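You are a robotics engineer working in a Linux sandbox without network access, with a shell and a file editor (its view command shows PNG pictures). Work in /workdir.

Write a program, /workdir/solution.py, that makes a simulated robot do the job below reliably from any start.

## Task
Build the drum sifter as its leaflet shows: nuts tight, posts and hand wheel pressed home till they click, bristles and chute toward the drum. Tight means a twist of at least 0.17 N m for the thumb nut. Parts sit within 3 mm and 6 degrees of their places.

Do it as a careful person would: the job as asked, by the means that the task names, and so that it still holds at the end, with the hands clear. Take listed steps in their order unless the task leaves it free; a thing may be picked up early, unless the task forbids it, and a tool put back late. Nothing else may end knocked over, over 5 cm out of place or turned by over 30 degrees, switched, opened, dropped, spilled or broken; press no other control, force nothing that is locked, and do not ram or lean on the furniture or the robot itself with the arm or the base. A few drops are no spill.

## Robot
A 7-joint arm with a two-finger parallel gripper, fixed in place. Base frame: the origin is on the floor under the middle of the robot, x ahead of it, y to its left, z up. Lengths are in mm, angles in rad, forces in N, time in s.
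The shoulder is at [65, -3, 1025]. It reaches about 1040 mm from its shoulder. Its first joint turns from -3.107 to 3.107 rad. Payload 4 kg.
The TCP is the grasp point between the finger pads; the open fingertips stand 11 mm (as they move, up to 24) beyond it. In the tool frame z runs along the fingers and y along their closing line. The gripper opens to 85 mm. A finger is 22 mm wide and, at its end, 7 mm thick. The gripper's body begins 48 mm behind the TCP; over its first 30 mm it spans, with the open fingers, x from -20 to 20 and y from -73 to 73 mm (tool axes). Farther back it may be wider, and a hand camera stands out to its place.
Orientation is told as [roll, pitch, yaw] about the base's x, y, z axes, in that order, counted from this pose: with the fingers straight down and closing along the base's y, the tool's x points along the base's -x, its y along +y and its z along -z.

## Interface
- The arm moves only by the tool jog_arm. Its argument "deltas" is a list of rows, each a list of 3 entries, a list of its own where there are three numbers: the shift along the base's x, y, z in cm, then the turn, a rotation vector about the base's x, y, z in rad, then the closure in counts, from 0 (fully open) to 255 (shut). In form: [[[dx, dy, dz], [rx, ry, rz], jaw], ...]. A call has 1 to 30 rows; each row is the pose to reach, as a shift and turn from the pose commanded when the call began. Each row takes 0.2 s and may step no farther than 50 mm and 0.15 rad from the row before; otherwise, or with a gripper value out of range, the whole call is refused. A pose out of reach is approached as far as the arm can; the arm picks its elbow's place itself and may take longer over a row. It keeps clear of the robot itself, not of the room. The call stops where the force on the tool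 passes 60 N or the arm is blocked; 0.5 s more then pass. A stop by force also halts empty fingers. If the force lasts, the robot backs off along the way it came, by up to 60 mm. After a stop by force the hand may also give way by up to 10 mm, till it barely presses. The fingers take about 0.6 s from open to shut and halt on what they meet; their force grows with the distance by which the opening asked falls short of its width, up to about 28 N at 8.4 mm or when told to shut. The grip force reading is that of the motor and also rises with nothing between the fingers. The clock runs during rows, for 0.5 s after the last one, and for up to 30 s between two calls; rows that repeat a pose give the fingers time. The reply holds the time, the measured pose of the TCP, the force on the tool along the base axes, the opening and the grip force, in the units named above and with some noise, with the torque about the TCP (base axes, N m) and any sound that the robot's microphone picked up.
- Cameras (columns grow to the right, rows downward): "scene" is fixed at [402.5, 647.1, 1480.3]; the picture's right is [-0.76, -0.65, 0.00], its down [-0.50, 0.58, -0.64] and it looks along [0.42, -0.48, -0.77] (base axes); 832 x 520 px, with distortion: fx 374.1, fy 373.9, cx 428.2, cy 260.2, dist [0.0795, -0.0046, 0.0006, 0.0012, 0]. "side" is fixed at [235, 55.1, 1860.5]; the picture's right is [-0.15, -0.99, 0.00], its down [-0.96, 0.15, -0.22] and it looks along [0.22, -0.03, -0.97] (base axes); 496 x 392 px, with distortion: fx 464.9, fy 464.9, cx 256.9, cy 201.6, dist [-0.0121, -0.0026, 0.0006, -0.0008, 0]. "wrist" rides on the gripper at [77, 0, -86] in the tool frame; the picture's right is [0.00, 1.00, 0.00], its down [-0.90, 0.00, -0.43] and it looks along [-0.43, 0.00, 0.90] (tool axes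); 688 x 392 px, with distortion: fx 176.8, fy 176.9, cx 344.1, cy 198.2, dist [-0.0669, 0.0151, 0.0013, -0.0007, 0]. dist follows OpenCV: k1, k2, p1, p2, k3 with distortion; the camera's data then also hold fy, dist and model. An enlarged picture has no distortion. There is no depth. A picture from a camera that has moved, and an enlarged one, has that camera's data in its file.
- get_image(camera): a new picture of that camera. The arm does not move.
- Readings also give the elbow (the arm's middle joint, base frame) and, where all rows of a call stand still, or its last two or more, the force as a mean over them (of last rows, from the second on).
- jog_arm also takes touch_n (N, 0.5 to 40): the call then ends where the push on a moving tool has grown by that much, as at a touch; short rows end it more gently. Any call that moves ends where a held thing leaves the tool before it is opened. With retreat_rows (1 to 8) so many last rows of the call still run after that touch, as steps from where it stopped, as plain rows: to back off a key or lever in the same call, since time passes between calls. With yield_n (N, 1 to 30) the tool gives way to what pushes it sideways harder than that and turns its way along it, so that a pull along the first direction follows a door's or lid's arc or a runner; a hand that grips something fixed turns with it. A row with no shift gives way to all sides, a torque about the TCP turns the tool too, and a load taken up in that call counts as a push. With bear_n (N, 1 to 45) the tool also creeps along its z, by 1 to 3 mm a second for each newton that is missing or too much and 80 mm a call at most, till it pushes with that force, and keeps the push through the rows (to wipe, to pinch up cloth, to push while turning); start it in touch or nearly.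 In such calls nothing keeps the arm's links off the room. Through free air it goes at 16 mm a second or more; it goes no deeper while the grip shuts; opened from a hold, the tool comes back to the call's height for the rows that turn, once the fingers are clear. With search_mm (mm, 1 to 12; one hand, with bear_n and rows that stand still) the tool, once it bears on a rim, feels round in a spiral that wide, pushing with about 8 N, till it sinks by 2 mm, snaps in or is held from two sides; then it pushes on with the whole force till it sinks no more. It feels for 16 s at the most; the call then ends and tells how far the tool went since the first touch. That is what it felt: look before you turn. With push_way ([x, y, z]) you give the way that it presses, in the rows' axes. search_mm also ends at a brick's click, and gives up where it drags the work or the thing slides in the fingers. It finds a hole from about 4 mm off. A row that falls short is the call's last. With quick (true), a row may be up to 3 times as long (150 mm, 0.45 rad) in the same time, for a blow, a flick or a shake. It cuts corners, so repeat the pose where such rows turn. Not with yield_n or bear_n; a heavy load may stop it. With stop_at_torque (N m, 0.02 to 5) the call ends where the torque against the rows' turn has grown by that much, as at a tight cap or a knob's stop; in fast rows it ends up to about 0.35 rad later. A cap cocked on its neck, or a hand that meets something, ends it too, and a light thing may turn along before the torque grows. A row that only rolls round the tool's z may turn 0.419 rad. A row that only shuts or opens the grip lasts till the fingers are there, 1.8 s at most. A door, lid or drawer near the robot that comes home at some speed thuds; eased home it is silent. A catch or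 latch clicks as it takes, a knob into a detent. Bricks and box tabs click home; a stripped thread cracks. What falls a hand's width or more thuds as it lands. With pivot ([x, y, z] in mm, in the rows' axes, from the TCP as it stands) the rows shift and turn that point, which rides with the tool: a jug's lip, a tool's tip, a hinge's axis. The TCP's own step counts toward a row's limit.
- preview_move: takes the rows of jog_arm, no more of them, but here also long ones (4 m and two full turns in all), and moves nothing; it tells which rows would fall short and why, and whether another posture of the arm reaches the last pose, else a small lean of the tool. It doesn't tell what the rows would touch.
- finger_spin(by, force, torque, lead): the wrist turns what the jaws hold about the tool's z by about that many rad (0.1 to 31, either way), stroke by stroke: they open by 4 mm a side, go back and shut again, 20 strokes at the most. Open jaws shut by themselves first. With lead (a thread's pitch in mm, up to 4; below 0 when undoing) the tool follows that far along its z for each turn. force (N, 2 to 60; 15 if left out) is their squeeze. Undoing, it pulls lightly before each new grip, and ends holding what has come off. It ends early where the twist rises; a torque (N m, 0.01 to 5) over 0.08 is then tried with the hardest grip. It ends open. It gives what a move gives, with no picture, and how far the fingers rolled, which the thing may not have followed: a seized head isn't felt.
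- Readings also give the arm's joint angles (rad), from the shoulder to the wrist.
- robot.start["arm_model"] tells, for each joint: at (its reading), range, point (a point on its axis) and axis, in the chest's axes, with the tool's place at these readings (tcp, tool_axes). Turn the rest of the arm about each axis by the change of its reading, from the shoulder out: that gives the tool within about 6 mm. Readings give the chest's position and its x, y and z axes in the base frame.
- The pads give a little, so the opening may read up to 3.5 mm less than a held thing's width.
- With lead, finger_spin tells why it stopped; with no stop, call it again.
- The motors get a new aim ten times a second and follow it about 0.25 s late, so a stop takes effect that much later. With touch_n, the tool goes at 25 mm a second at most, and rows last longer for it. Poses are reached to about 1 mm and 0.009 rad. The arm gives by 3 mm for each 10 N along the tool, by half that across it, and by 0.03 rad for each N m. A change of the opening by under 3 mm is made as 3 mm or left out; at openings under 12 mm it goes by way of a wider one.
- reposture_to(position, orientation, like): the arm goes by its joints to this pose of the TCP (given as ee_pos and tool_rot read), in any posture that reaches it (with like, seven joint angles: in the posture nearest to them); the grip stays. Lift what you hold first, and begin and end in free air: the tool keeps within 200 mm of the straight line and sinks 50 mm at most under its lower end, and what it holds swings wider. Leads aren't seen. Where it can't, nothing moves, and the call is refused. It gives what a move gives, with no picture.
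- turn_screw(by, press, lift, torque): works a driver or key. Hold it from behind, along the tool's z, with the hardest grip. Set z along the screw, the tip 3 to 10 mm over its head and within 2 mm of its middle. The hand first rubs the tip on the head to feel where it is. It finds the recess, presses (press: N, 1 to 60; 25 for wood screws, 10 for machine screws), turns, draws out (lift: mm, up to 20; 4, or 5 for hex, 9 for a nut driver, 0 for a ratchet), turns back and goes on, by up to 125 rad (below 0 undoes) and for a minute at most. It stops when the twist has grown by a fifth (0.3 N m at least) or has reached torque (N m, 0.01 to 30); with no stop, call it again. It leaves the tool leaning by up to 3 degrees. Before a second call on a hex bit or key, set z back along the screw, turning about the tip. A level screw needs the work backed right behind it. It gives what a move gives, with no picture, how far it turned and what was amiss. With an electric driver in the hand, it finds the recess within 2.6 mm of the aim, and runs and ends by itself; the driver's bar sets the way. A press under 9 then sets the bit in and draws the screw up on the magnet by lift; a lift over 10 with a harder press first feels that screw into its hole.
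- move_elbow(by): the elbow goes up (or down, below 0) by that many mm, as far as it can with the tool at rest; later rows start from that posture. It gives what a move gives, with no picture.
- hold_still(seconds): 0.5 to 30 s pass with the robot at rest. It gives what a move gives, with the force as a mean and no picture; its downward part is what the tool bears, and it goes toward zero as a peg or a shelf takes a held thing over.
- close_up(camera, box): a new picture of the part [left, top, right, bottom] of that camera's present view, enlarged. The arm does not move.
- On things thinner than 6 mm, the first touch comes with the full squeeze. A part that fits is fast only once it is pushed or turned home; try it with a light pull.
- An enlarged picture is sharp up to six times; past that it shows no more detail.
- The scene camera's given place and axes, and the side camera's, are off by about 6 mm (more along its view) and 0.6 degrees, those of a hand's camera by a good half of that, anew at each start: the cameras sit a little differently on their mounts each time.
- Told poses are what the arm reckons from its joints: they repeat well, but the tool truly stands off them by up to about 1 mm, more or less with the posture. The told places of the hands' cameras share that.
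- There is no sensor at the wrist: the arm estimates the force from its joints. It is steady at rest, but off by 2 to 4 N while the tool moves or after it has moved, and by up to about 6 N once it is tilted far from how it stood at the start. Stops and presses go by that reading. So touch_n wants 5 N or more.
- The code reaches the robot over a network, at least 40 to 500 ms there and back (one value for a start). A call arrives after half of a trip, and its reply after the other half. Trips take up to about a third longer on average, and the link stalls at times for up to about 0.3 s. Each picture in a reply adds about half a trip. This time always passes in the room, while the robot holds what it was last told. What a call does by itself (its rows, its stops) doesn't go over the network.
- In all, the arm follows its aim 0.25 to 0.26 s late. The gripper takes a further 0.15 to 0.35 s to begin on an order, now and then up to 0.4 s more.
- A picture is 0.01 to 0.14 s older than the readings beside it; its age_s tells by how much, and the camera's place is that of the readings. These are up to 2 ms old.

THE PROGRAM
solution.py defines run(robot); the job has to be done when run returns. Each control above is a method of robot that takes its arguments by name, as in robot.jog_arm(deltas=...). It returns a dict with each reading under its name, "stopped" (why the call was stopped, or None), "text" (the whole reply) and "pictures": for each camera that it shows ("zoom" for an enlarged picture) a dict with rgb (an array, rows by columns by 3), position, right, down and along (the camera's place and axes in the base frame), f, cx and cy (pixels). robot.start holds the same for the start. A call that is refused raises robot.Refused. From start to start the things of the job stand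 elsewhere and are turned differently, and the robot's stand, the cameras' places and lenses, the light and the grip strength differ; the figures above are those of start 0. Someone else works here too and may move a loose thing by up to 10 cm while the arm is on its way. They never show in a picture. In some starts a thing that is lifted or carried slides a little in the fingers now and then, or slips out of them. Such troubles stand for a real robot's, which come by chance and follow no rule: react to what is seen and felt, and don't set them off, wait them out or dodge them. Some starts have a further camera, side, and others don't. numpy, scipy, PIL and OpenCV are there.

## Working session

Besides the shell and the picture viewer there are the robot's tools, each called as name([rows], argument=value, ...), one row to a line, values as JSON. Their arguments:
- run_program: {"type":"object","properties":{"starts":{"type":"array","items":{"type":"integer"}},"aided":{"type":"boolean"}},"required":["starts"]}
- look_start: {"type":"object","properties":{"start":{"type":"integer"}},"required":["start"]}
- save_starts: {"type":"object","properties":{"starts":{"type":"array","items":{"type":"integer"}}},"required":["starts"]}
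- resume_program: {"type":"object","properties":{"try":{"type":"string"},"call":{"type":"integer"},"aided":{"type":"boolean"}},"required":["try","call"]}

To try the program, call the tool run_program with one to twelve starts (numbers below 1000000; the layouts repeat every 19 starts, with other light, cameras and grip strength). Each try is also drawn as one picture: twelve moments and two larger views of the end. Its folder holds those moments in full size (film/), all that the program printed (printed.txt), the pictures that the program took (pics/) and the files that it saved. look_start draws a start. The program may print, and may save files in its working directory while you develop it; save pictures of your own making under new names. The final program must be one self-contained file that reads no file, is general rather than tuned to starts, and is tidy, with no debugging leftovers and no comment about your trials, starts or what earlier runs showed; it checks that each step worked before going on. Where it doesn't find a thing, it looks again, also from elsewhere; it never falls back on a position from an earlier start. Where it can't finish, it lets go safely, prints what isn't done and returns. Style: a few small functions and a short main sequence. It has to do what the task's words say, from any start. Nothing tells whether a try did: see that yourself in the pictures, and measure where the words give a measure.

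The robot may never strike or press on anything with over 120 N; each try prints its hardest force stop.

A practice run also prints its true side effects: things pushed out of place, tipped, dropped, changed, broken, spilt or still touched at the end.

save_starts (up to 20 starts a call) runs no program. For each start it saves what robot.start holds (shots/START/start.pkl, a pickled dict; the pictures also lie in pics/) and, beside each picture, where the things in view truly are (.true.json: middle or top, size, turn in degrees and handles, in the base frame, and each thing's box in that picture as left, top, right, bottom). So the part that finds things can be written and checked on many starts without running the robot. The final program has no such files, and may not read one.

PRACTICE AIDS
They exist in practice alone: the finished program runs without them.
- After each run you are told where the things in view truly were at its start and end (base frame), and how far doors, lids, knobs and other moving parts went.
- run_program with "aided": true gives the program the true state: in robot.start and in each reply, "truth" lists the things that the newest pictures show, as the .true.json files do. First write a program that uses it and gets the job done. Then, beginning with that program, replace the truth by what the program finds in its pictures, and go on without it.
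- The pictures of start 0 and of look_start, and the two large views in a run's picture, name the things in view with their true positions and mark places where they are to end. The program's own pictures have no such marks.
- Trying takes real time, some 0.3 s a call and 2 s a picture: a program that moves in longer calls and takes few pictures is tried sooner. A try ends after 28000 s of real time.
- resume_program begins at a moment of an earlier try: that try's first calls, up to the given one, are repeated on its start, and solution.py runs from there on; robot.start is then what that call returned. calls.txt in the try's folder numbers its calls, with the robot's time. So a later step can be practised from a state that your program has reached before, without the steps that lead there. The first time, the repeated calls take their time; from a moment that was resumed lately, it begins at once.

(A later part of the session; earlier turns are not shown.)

View /workdir/pics/a.png

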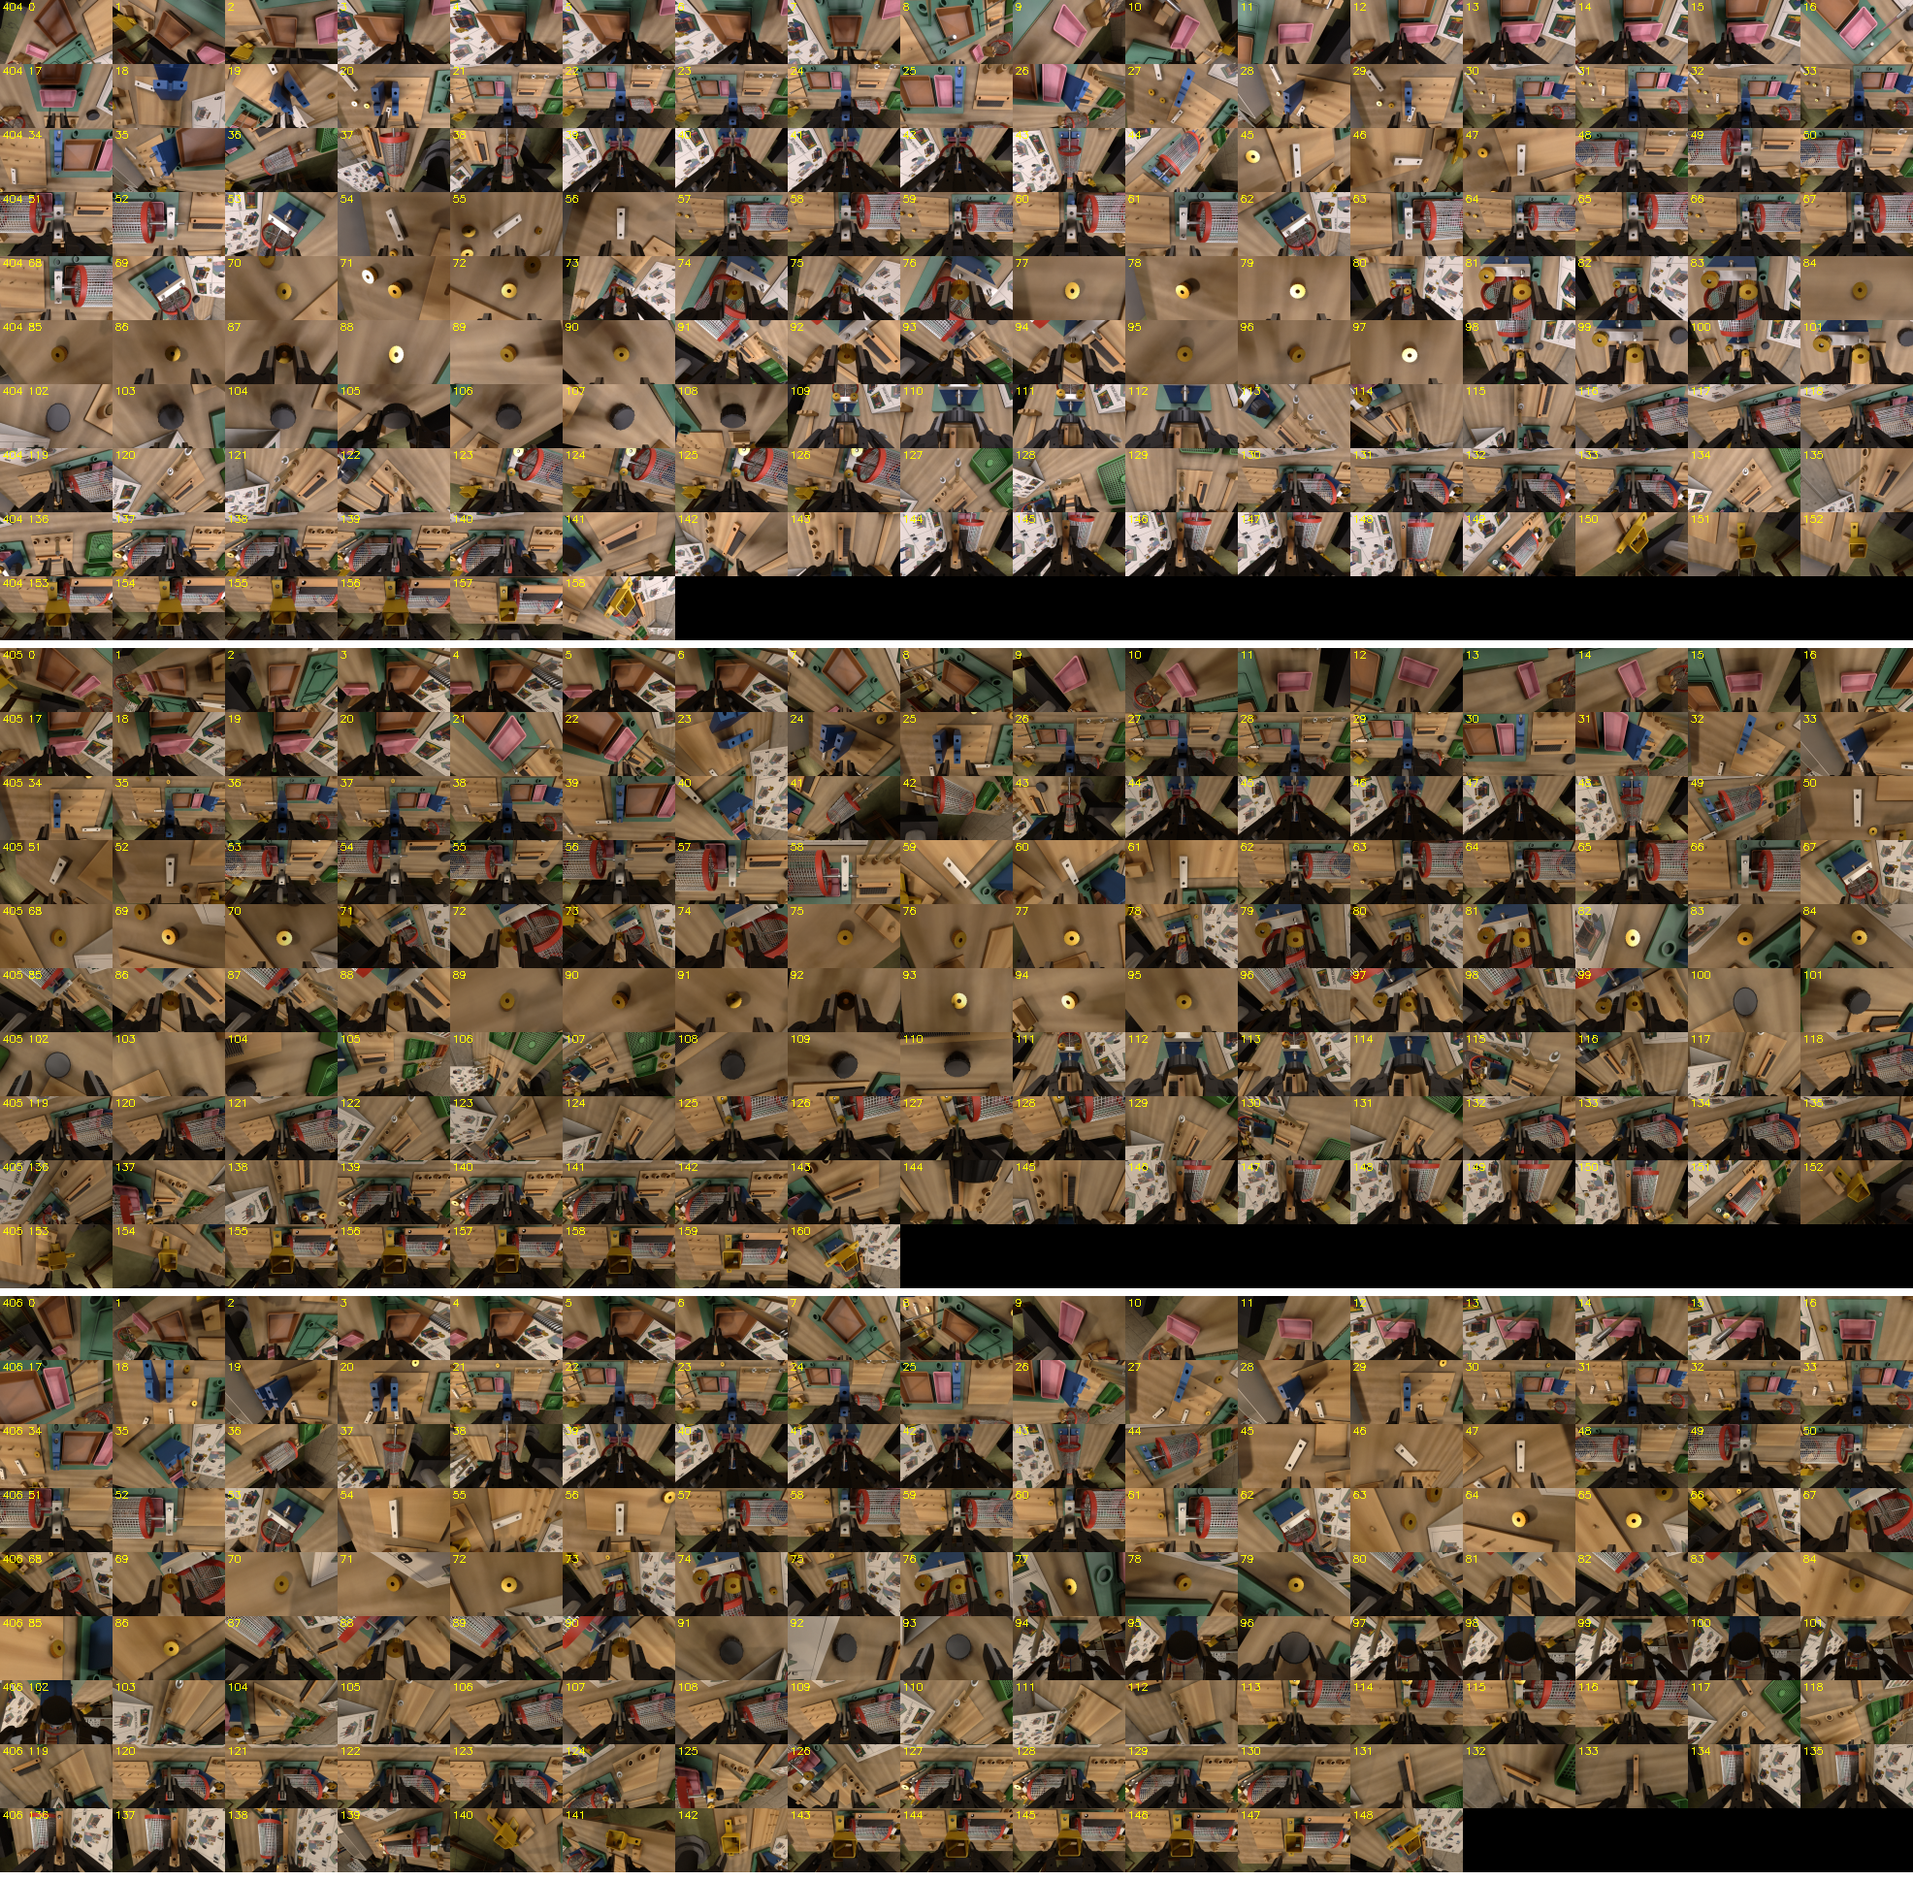

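View /workdir/pics/b.png

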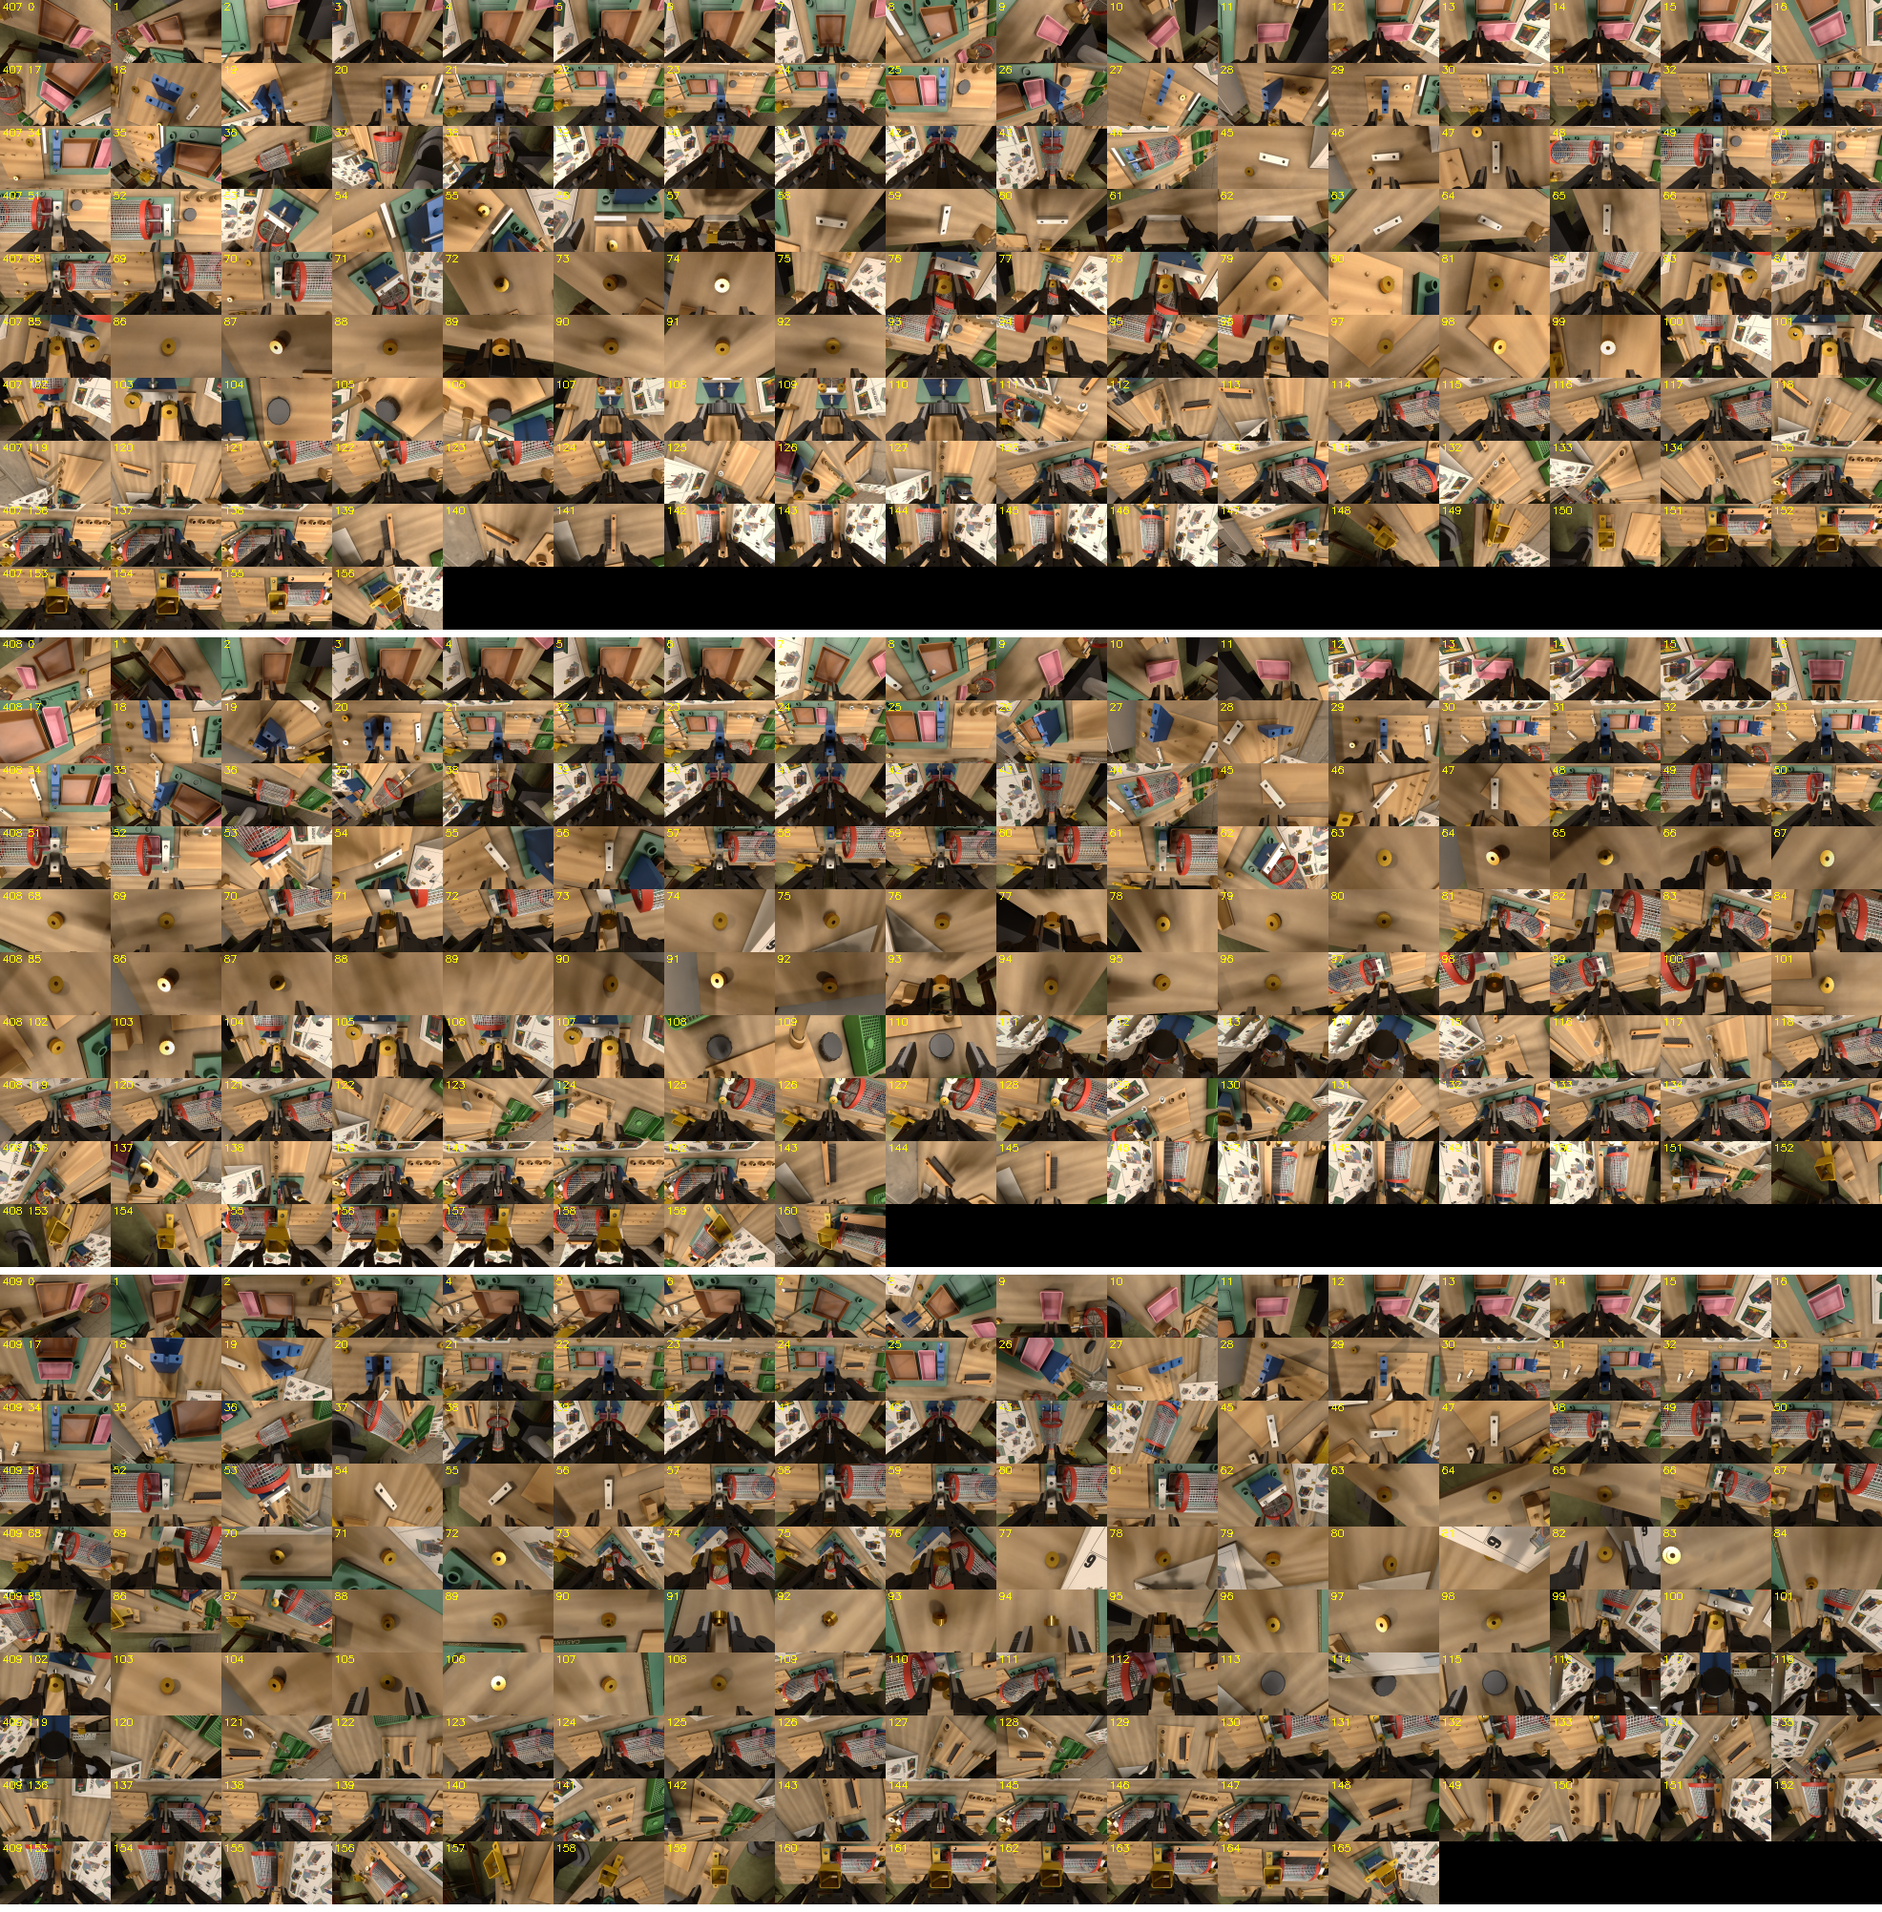

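View /workdir/pics/c.png

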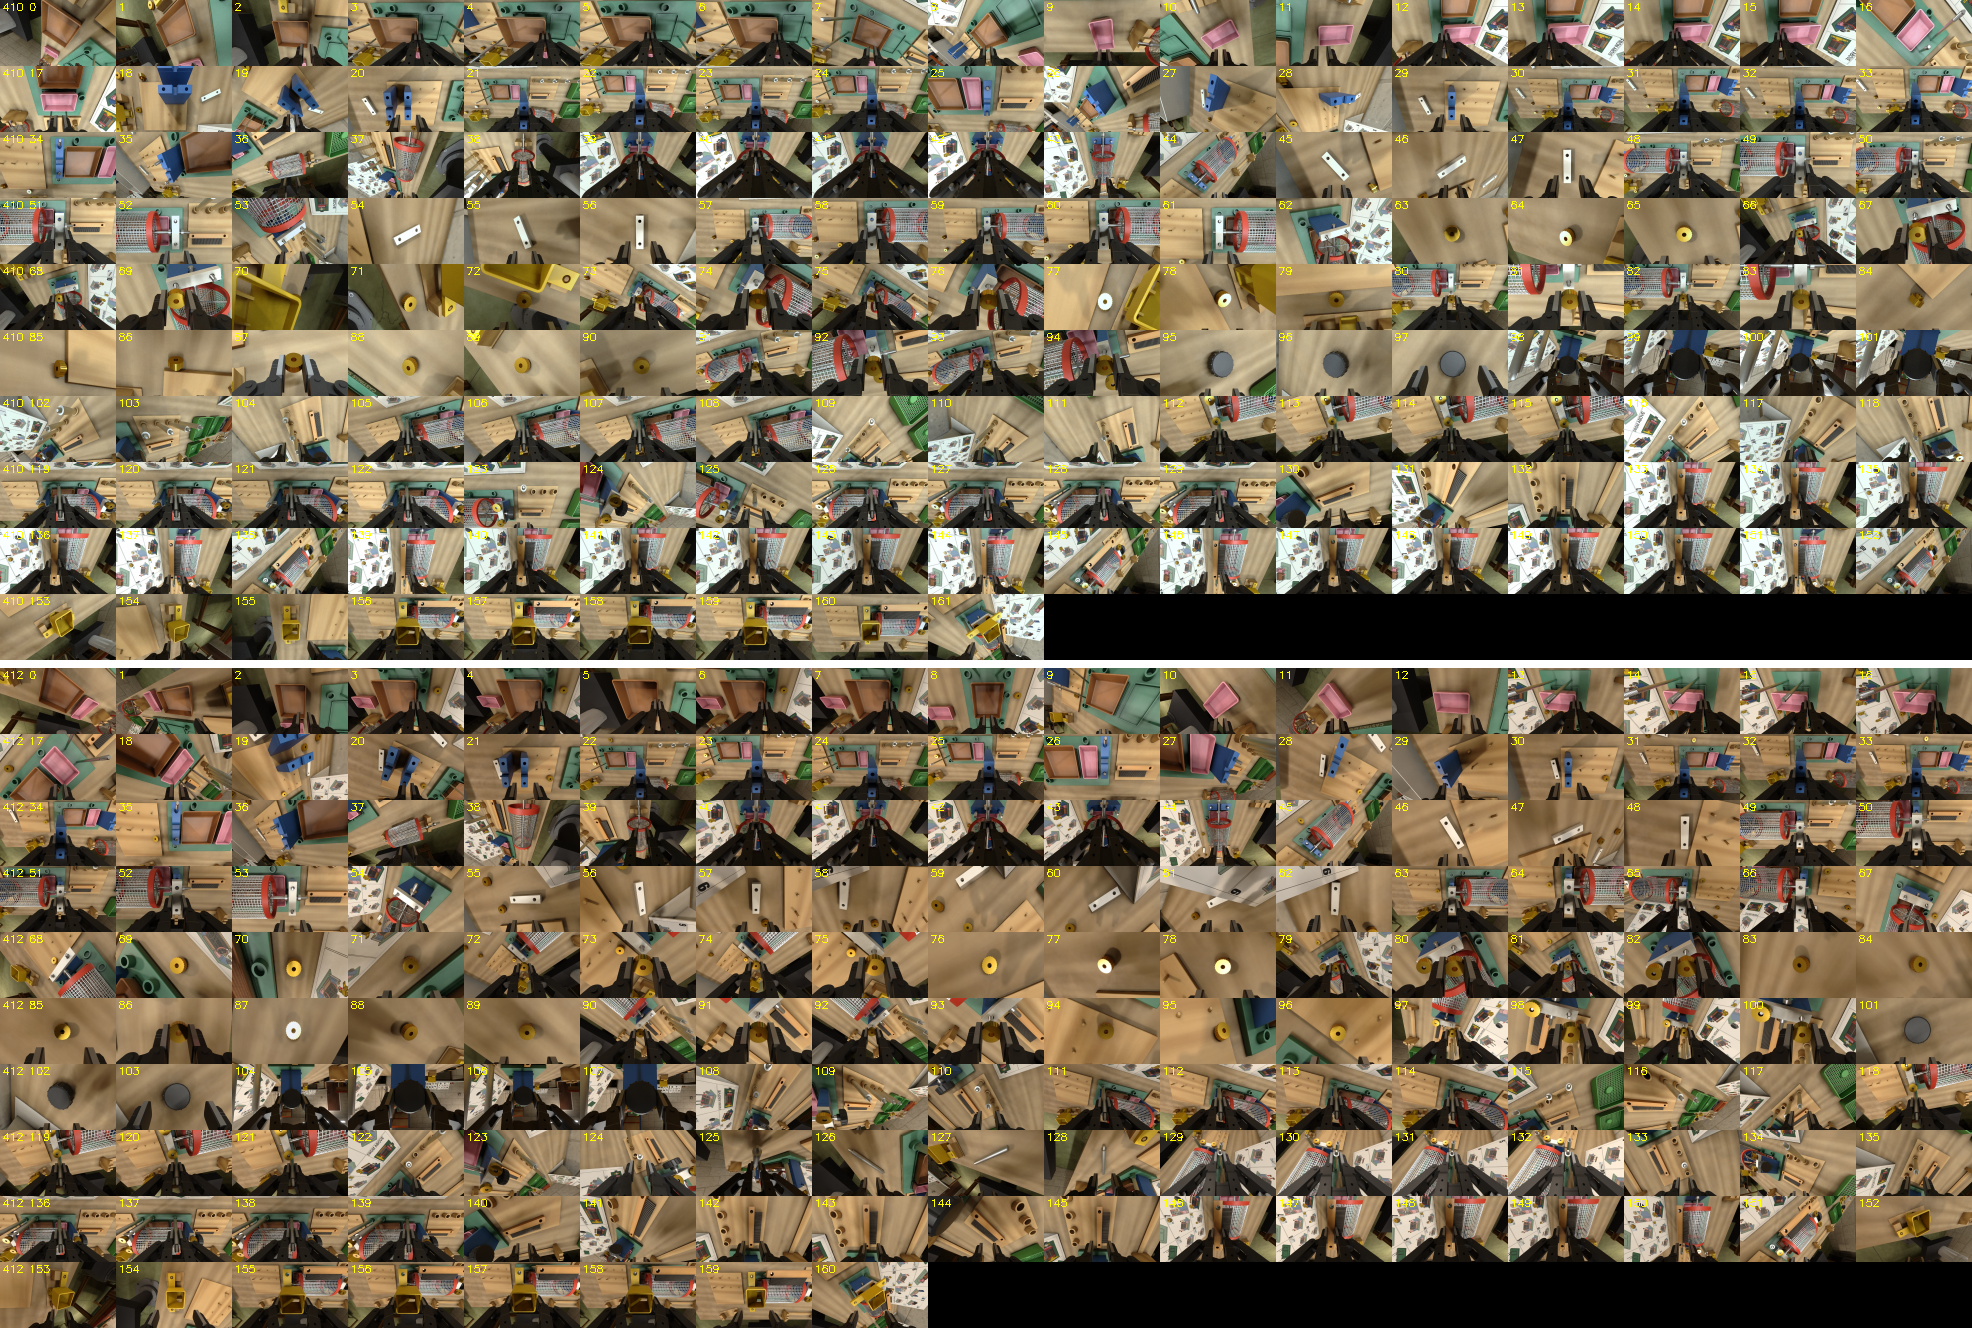

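View /workdir/pics/d.png

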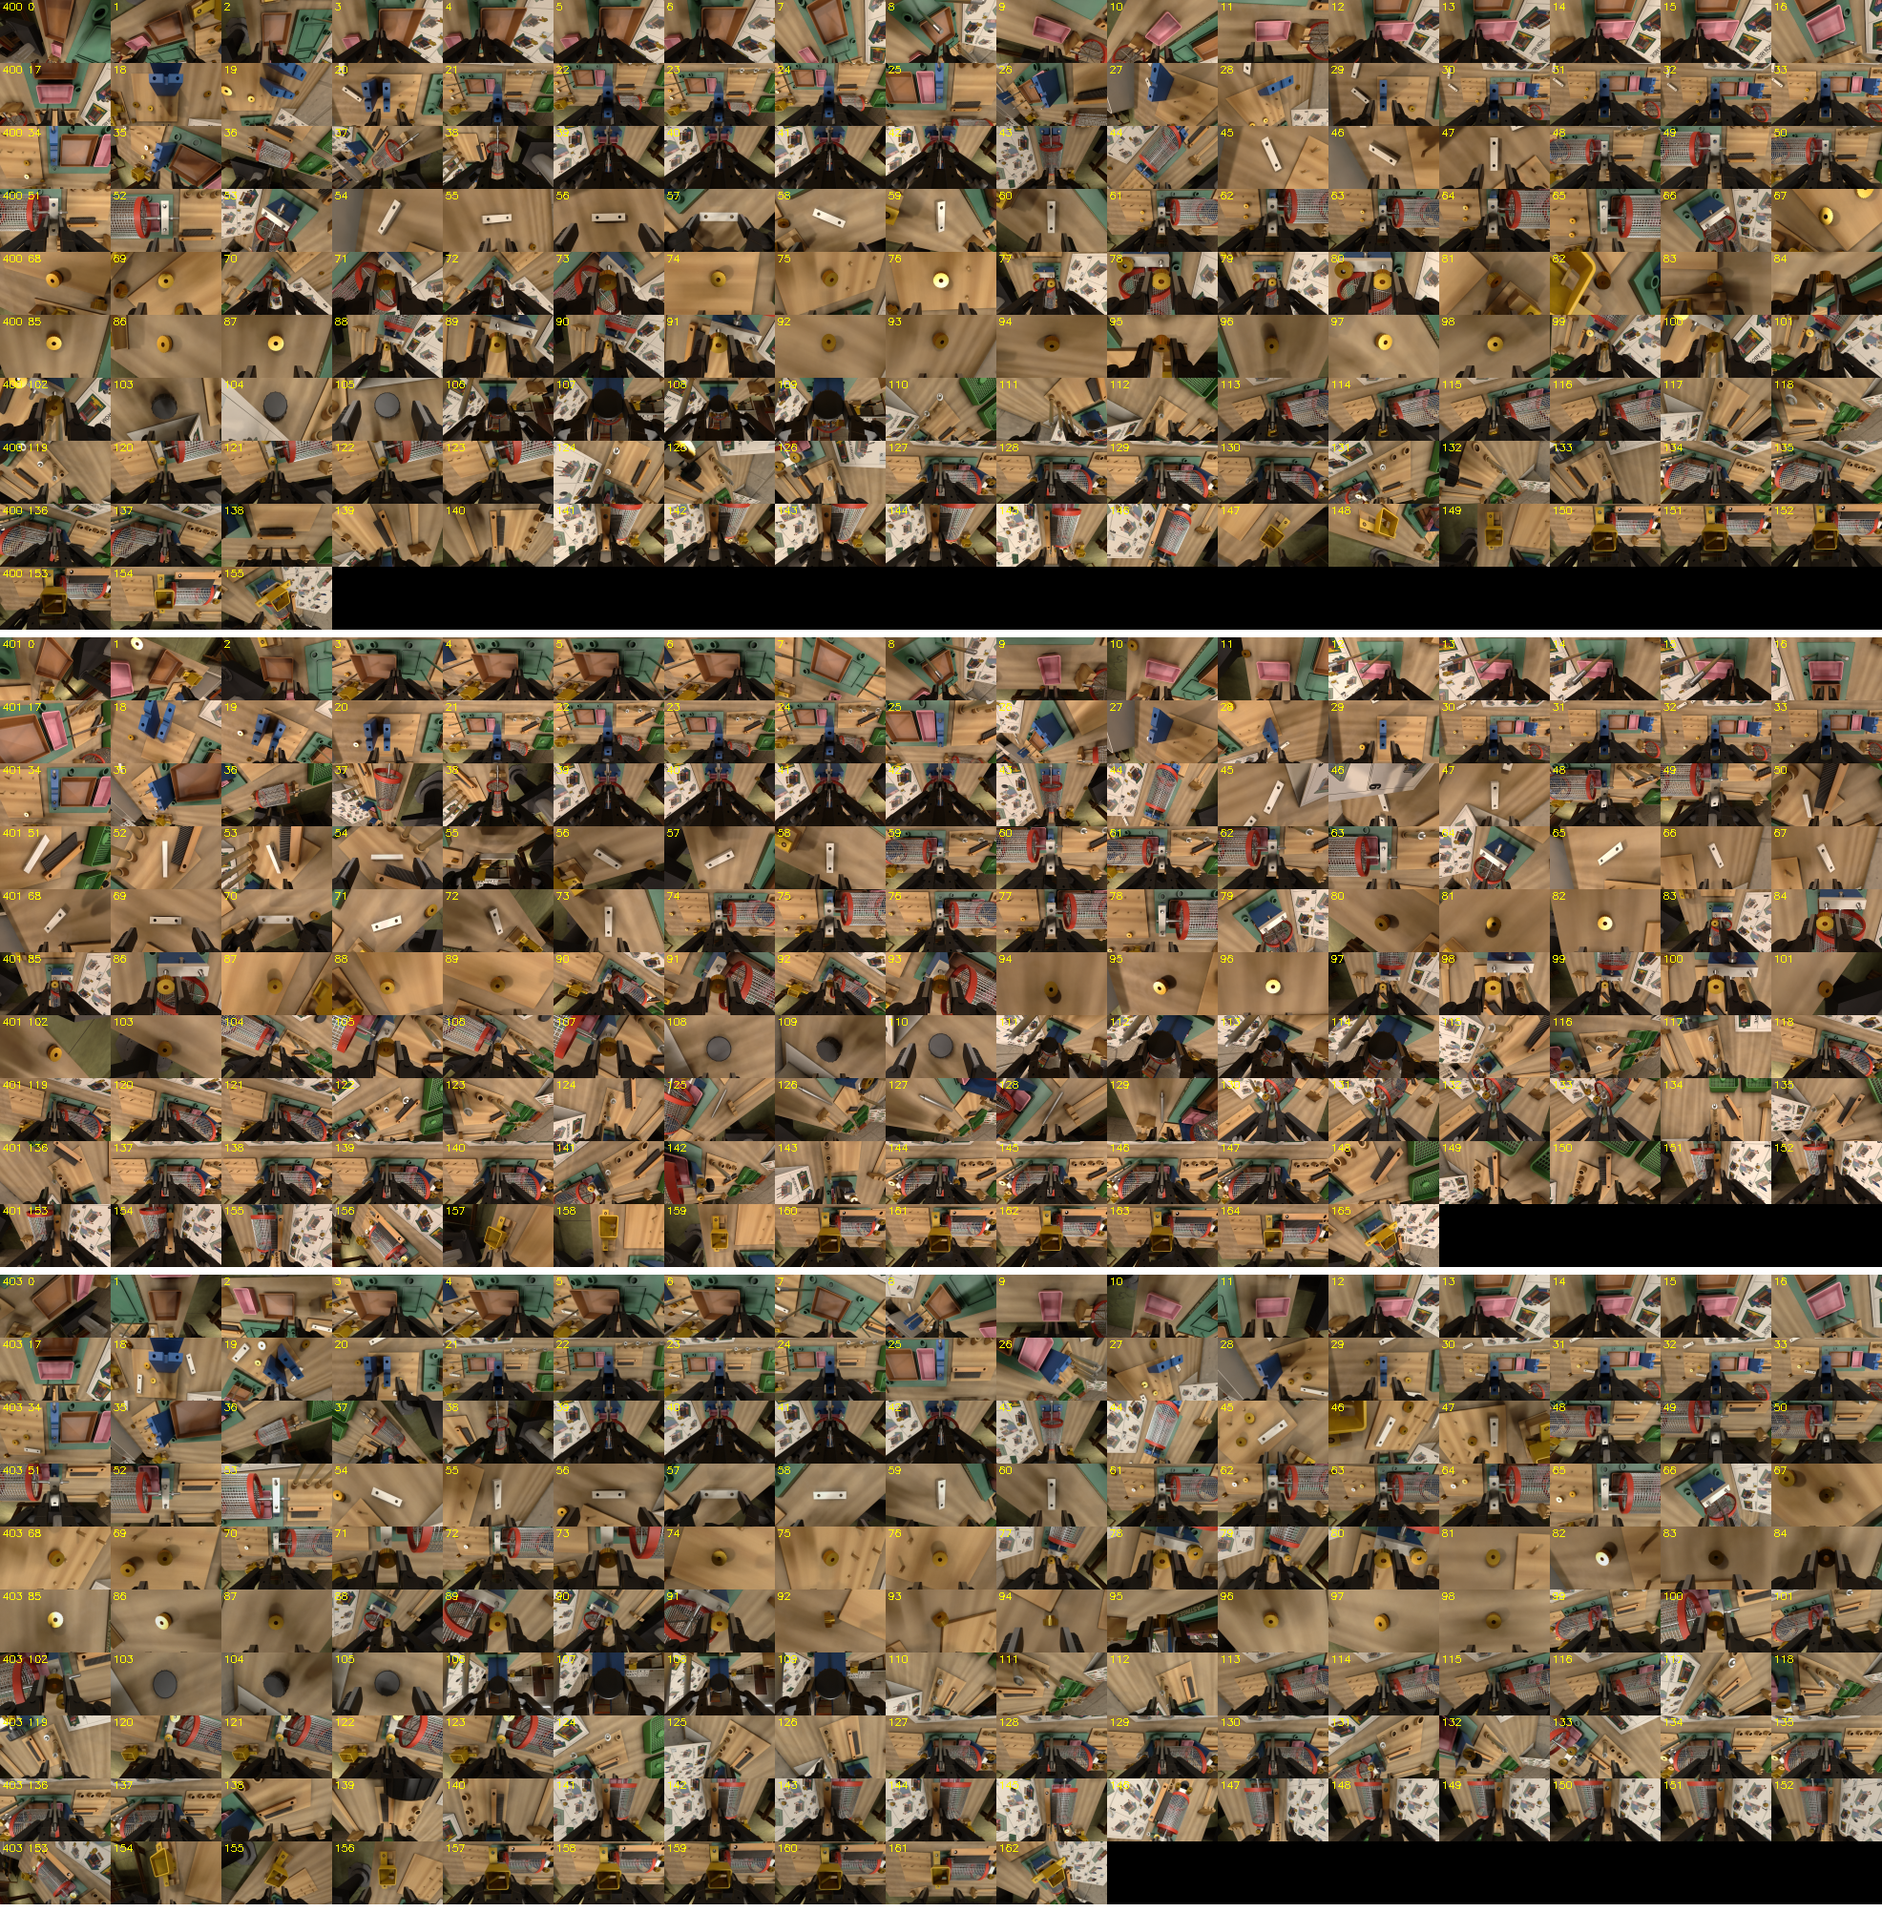

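```bash
cd /workdir && cmp solution.py runs/046_start413/solution.py && cmp solution.py runs/045_start400/solution.py && echo same; grep -n -i "truth\|debug\|# dev\|trial\|open(\|pickle\|imwrite\|start [0-9]" solution.py; grep -n "^import\|^from\|print(" solution.py; sed -n 1,14p solution.py; tail -14 solution.py
```

```text
same
483:        trials = motions @ poses[:, None]
484:        low = lowest(shape, trials)
485:        trials[..., 2, 3] += np.clip(low, min(levels) - 3, max(levels) + 5) - low
486:        scores = rate(shape, trials.reshape(-1, 4, 4), views, 3 if size > 2.5 else 1.5).reshape(len(poses), -1)
487:        poses = trials[np.arange(len(poses)), scores.argmax(1)]
2:import re
3:from collections import namedtuple
4:from contextlib import suppress
5:from functools import cached_property, lru_cache
7:import cv2
8:import numpy as np
9:from numpy import pi
10:from numpy.linalg import inv, norm
11:from scipy.spatial import KDTree
12:from scipy.spatial.transform import Rotation
1457:            print('Refused:', refusal)
1483:        print('Not done: the base was not found.')
1487:            print(f'Not done: the {part.kind.name} and all after it.')
"""Builds the drum sifter. Lengths are in mm, angles in rad, poses are 4 x 4 matrices."""
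import re
from collections import namedtuple
from contextlib import suppress
from functools import cached_property, lru_cache

import cv2
import numpy as np
from numpy import pi
from numpy.linalg import inv, norm
from scipy.spatial import KDTree
from scipy.spatial.transform import Rotation

RANDOM = np.random.default_rng(0)
            return True
    return False


def run(robot):
    bench = Bench(Arm(robot))
    if not survey(bench):
        print('Not done: the base was not found.')
        return
    for part in bench.parts:
        if not install(bench, part):
            print(f'Not done: the {part.kind.name} and all after it.')
            break
    bench.arm.slide(shift(z=1050 - bench.arm.pose[2, 3]) @ bench.arm.pose, 40)
```

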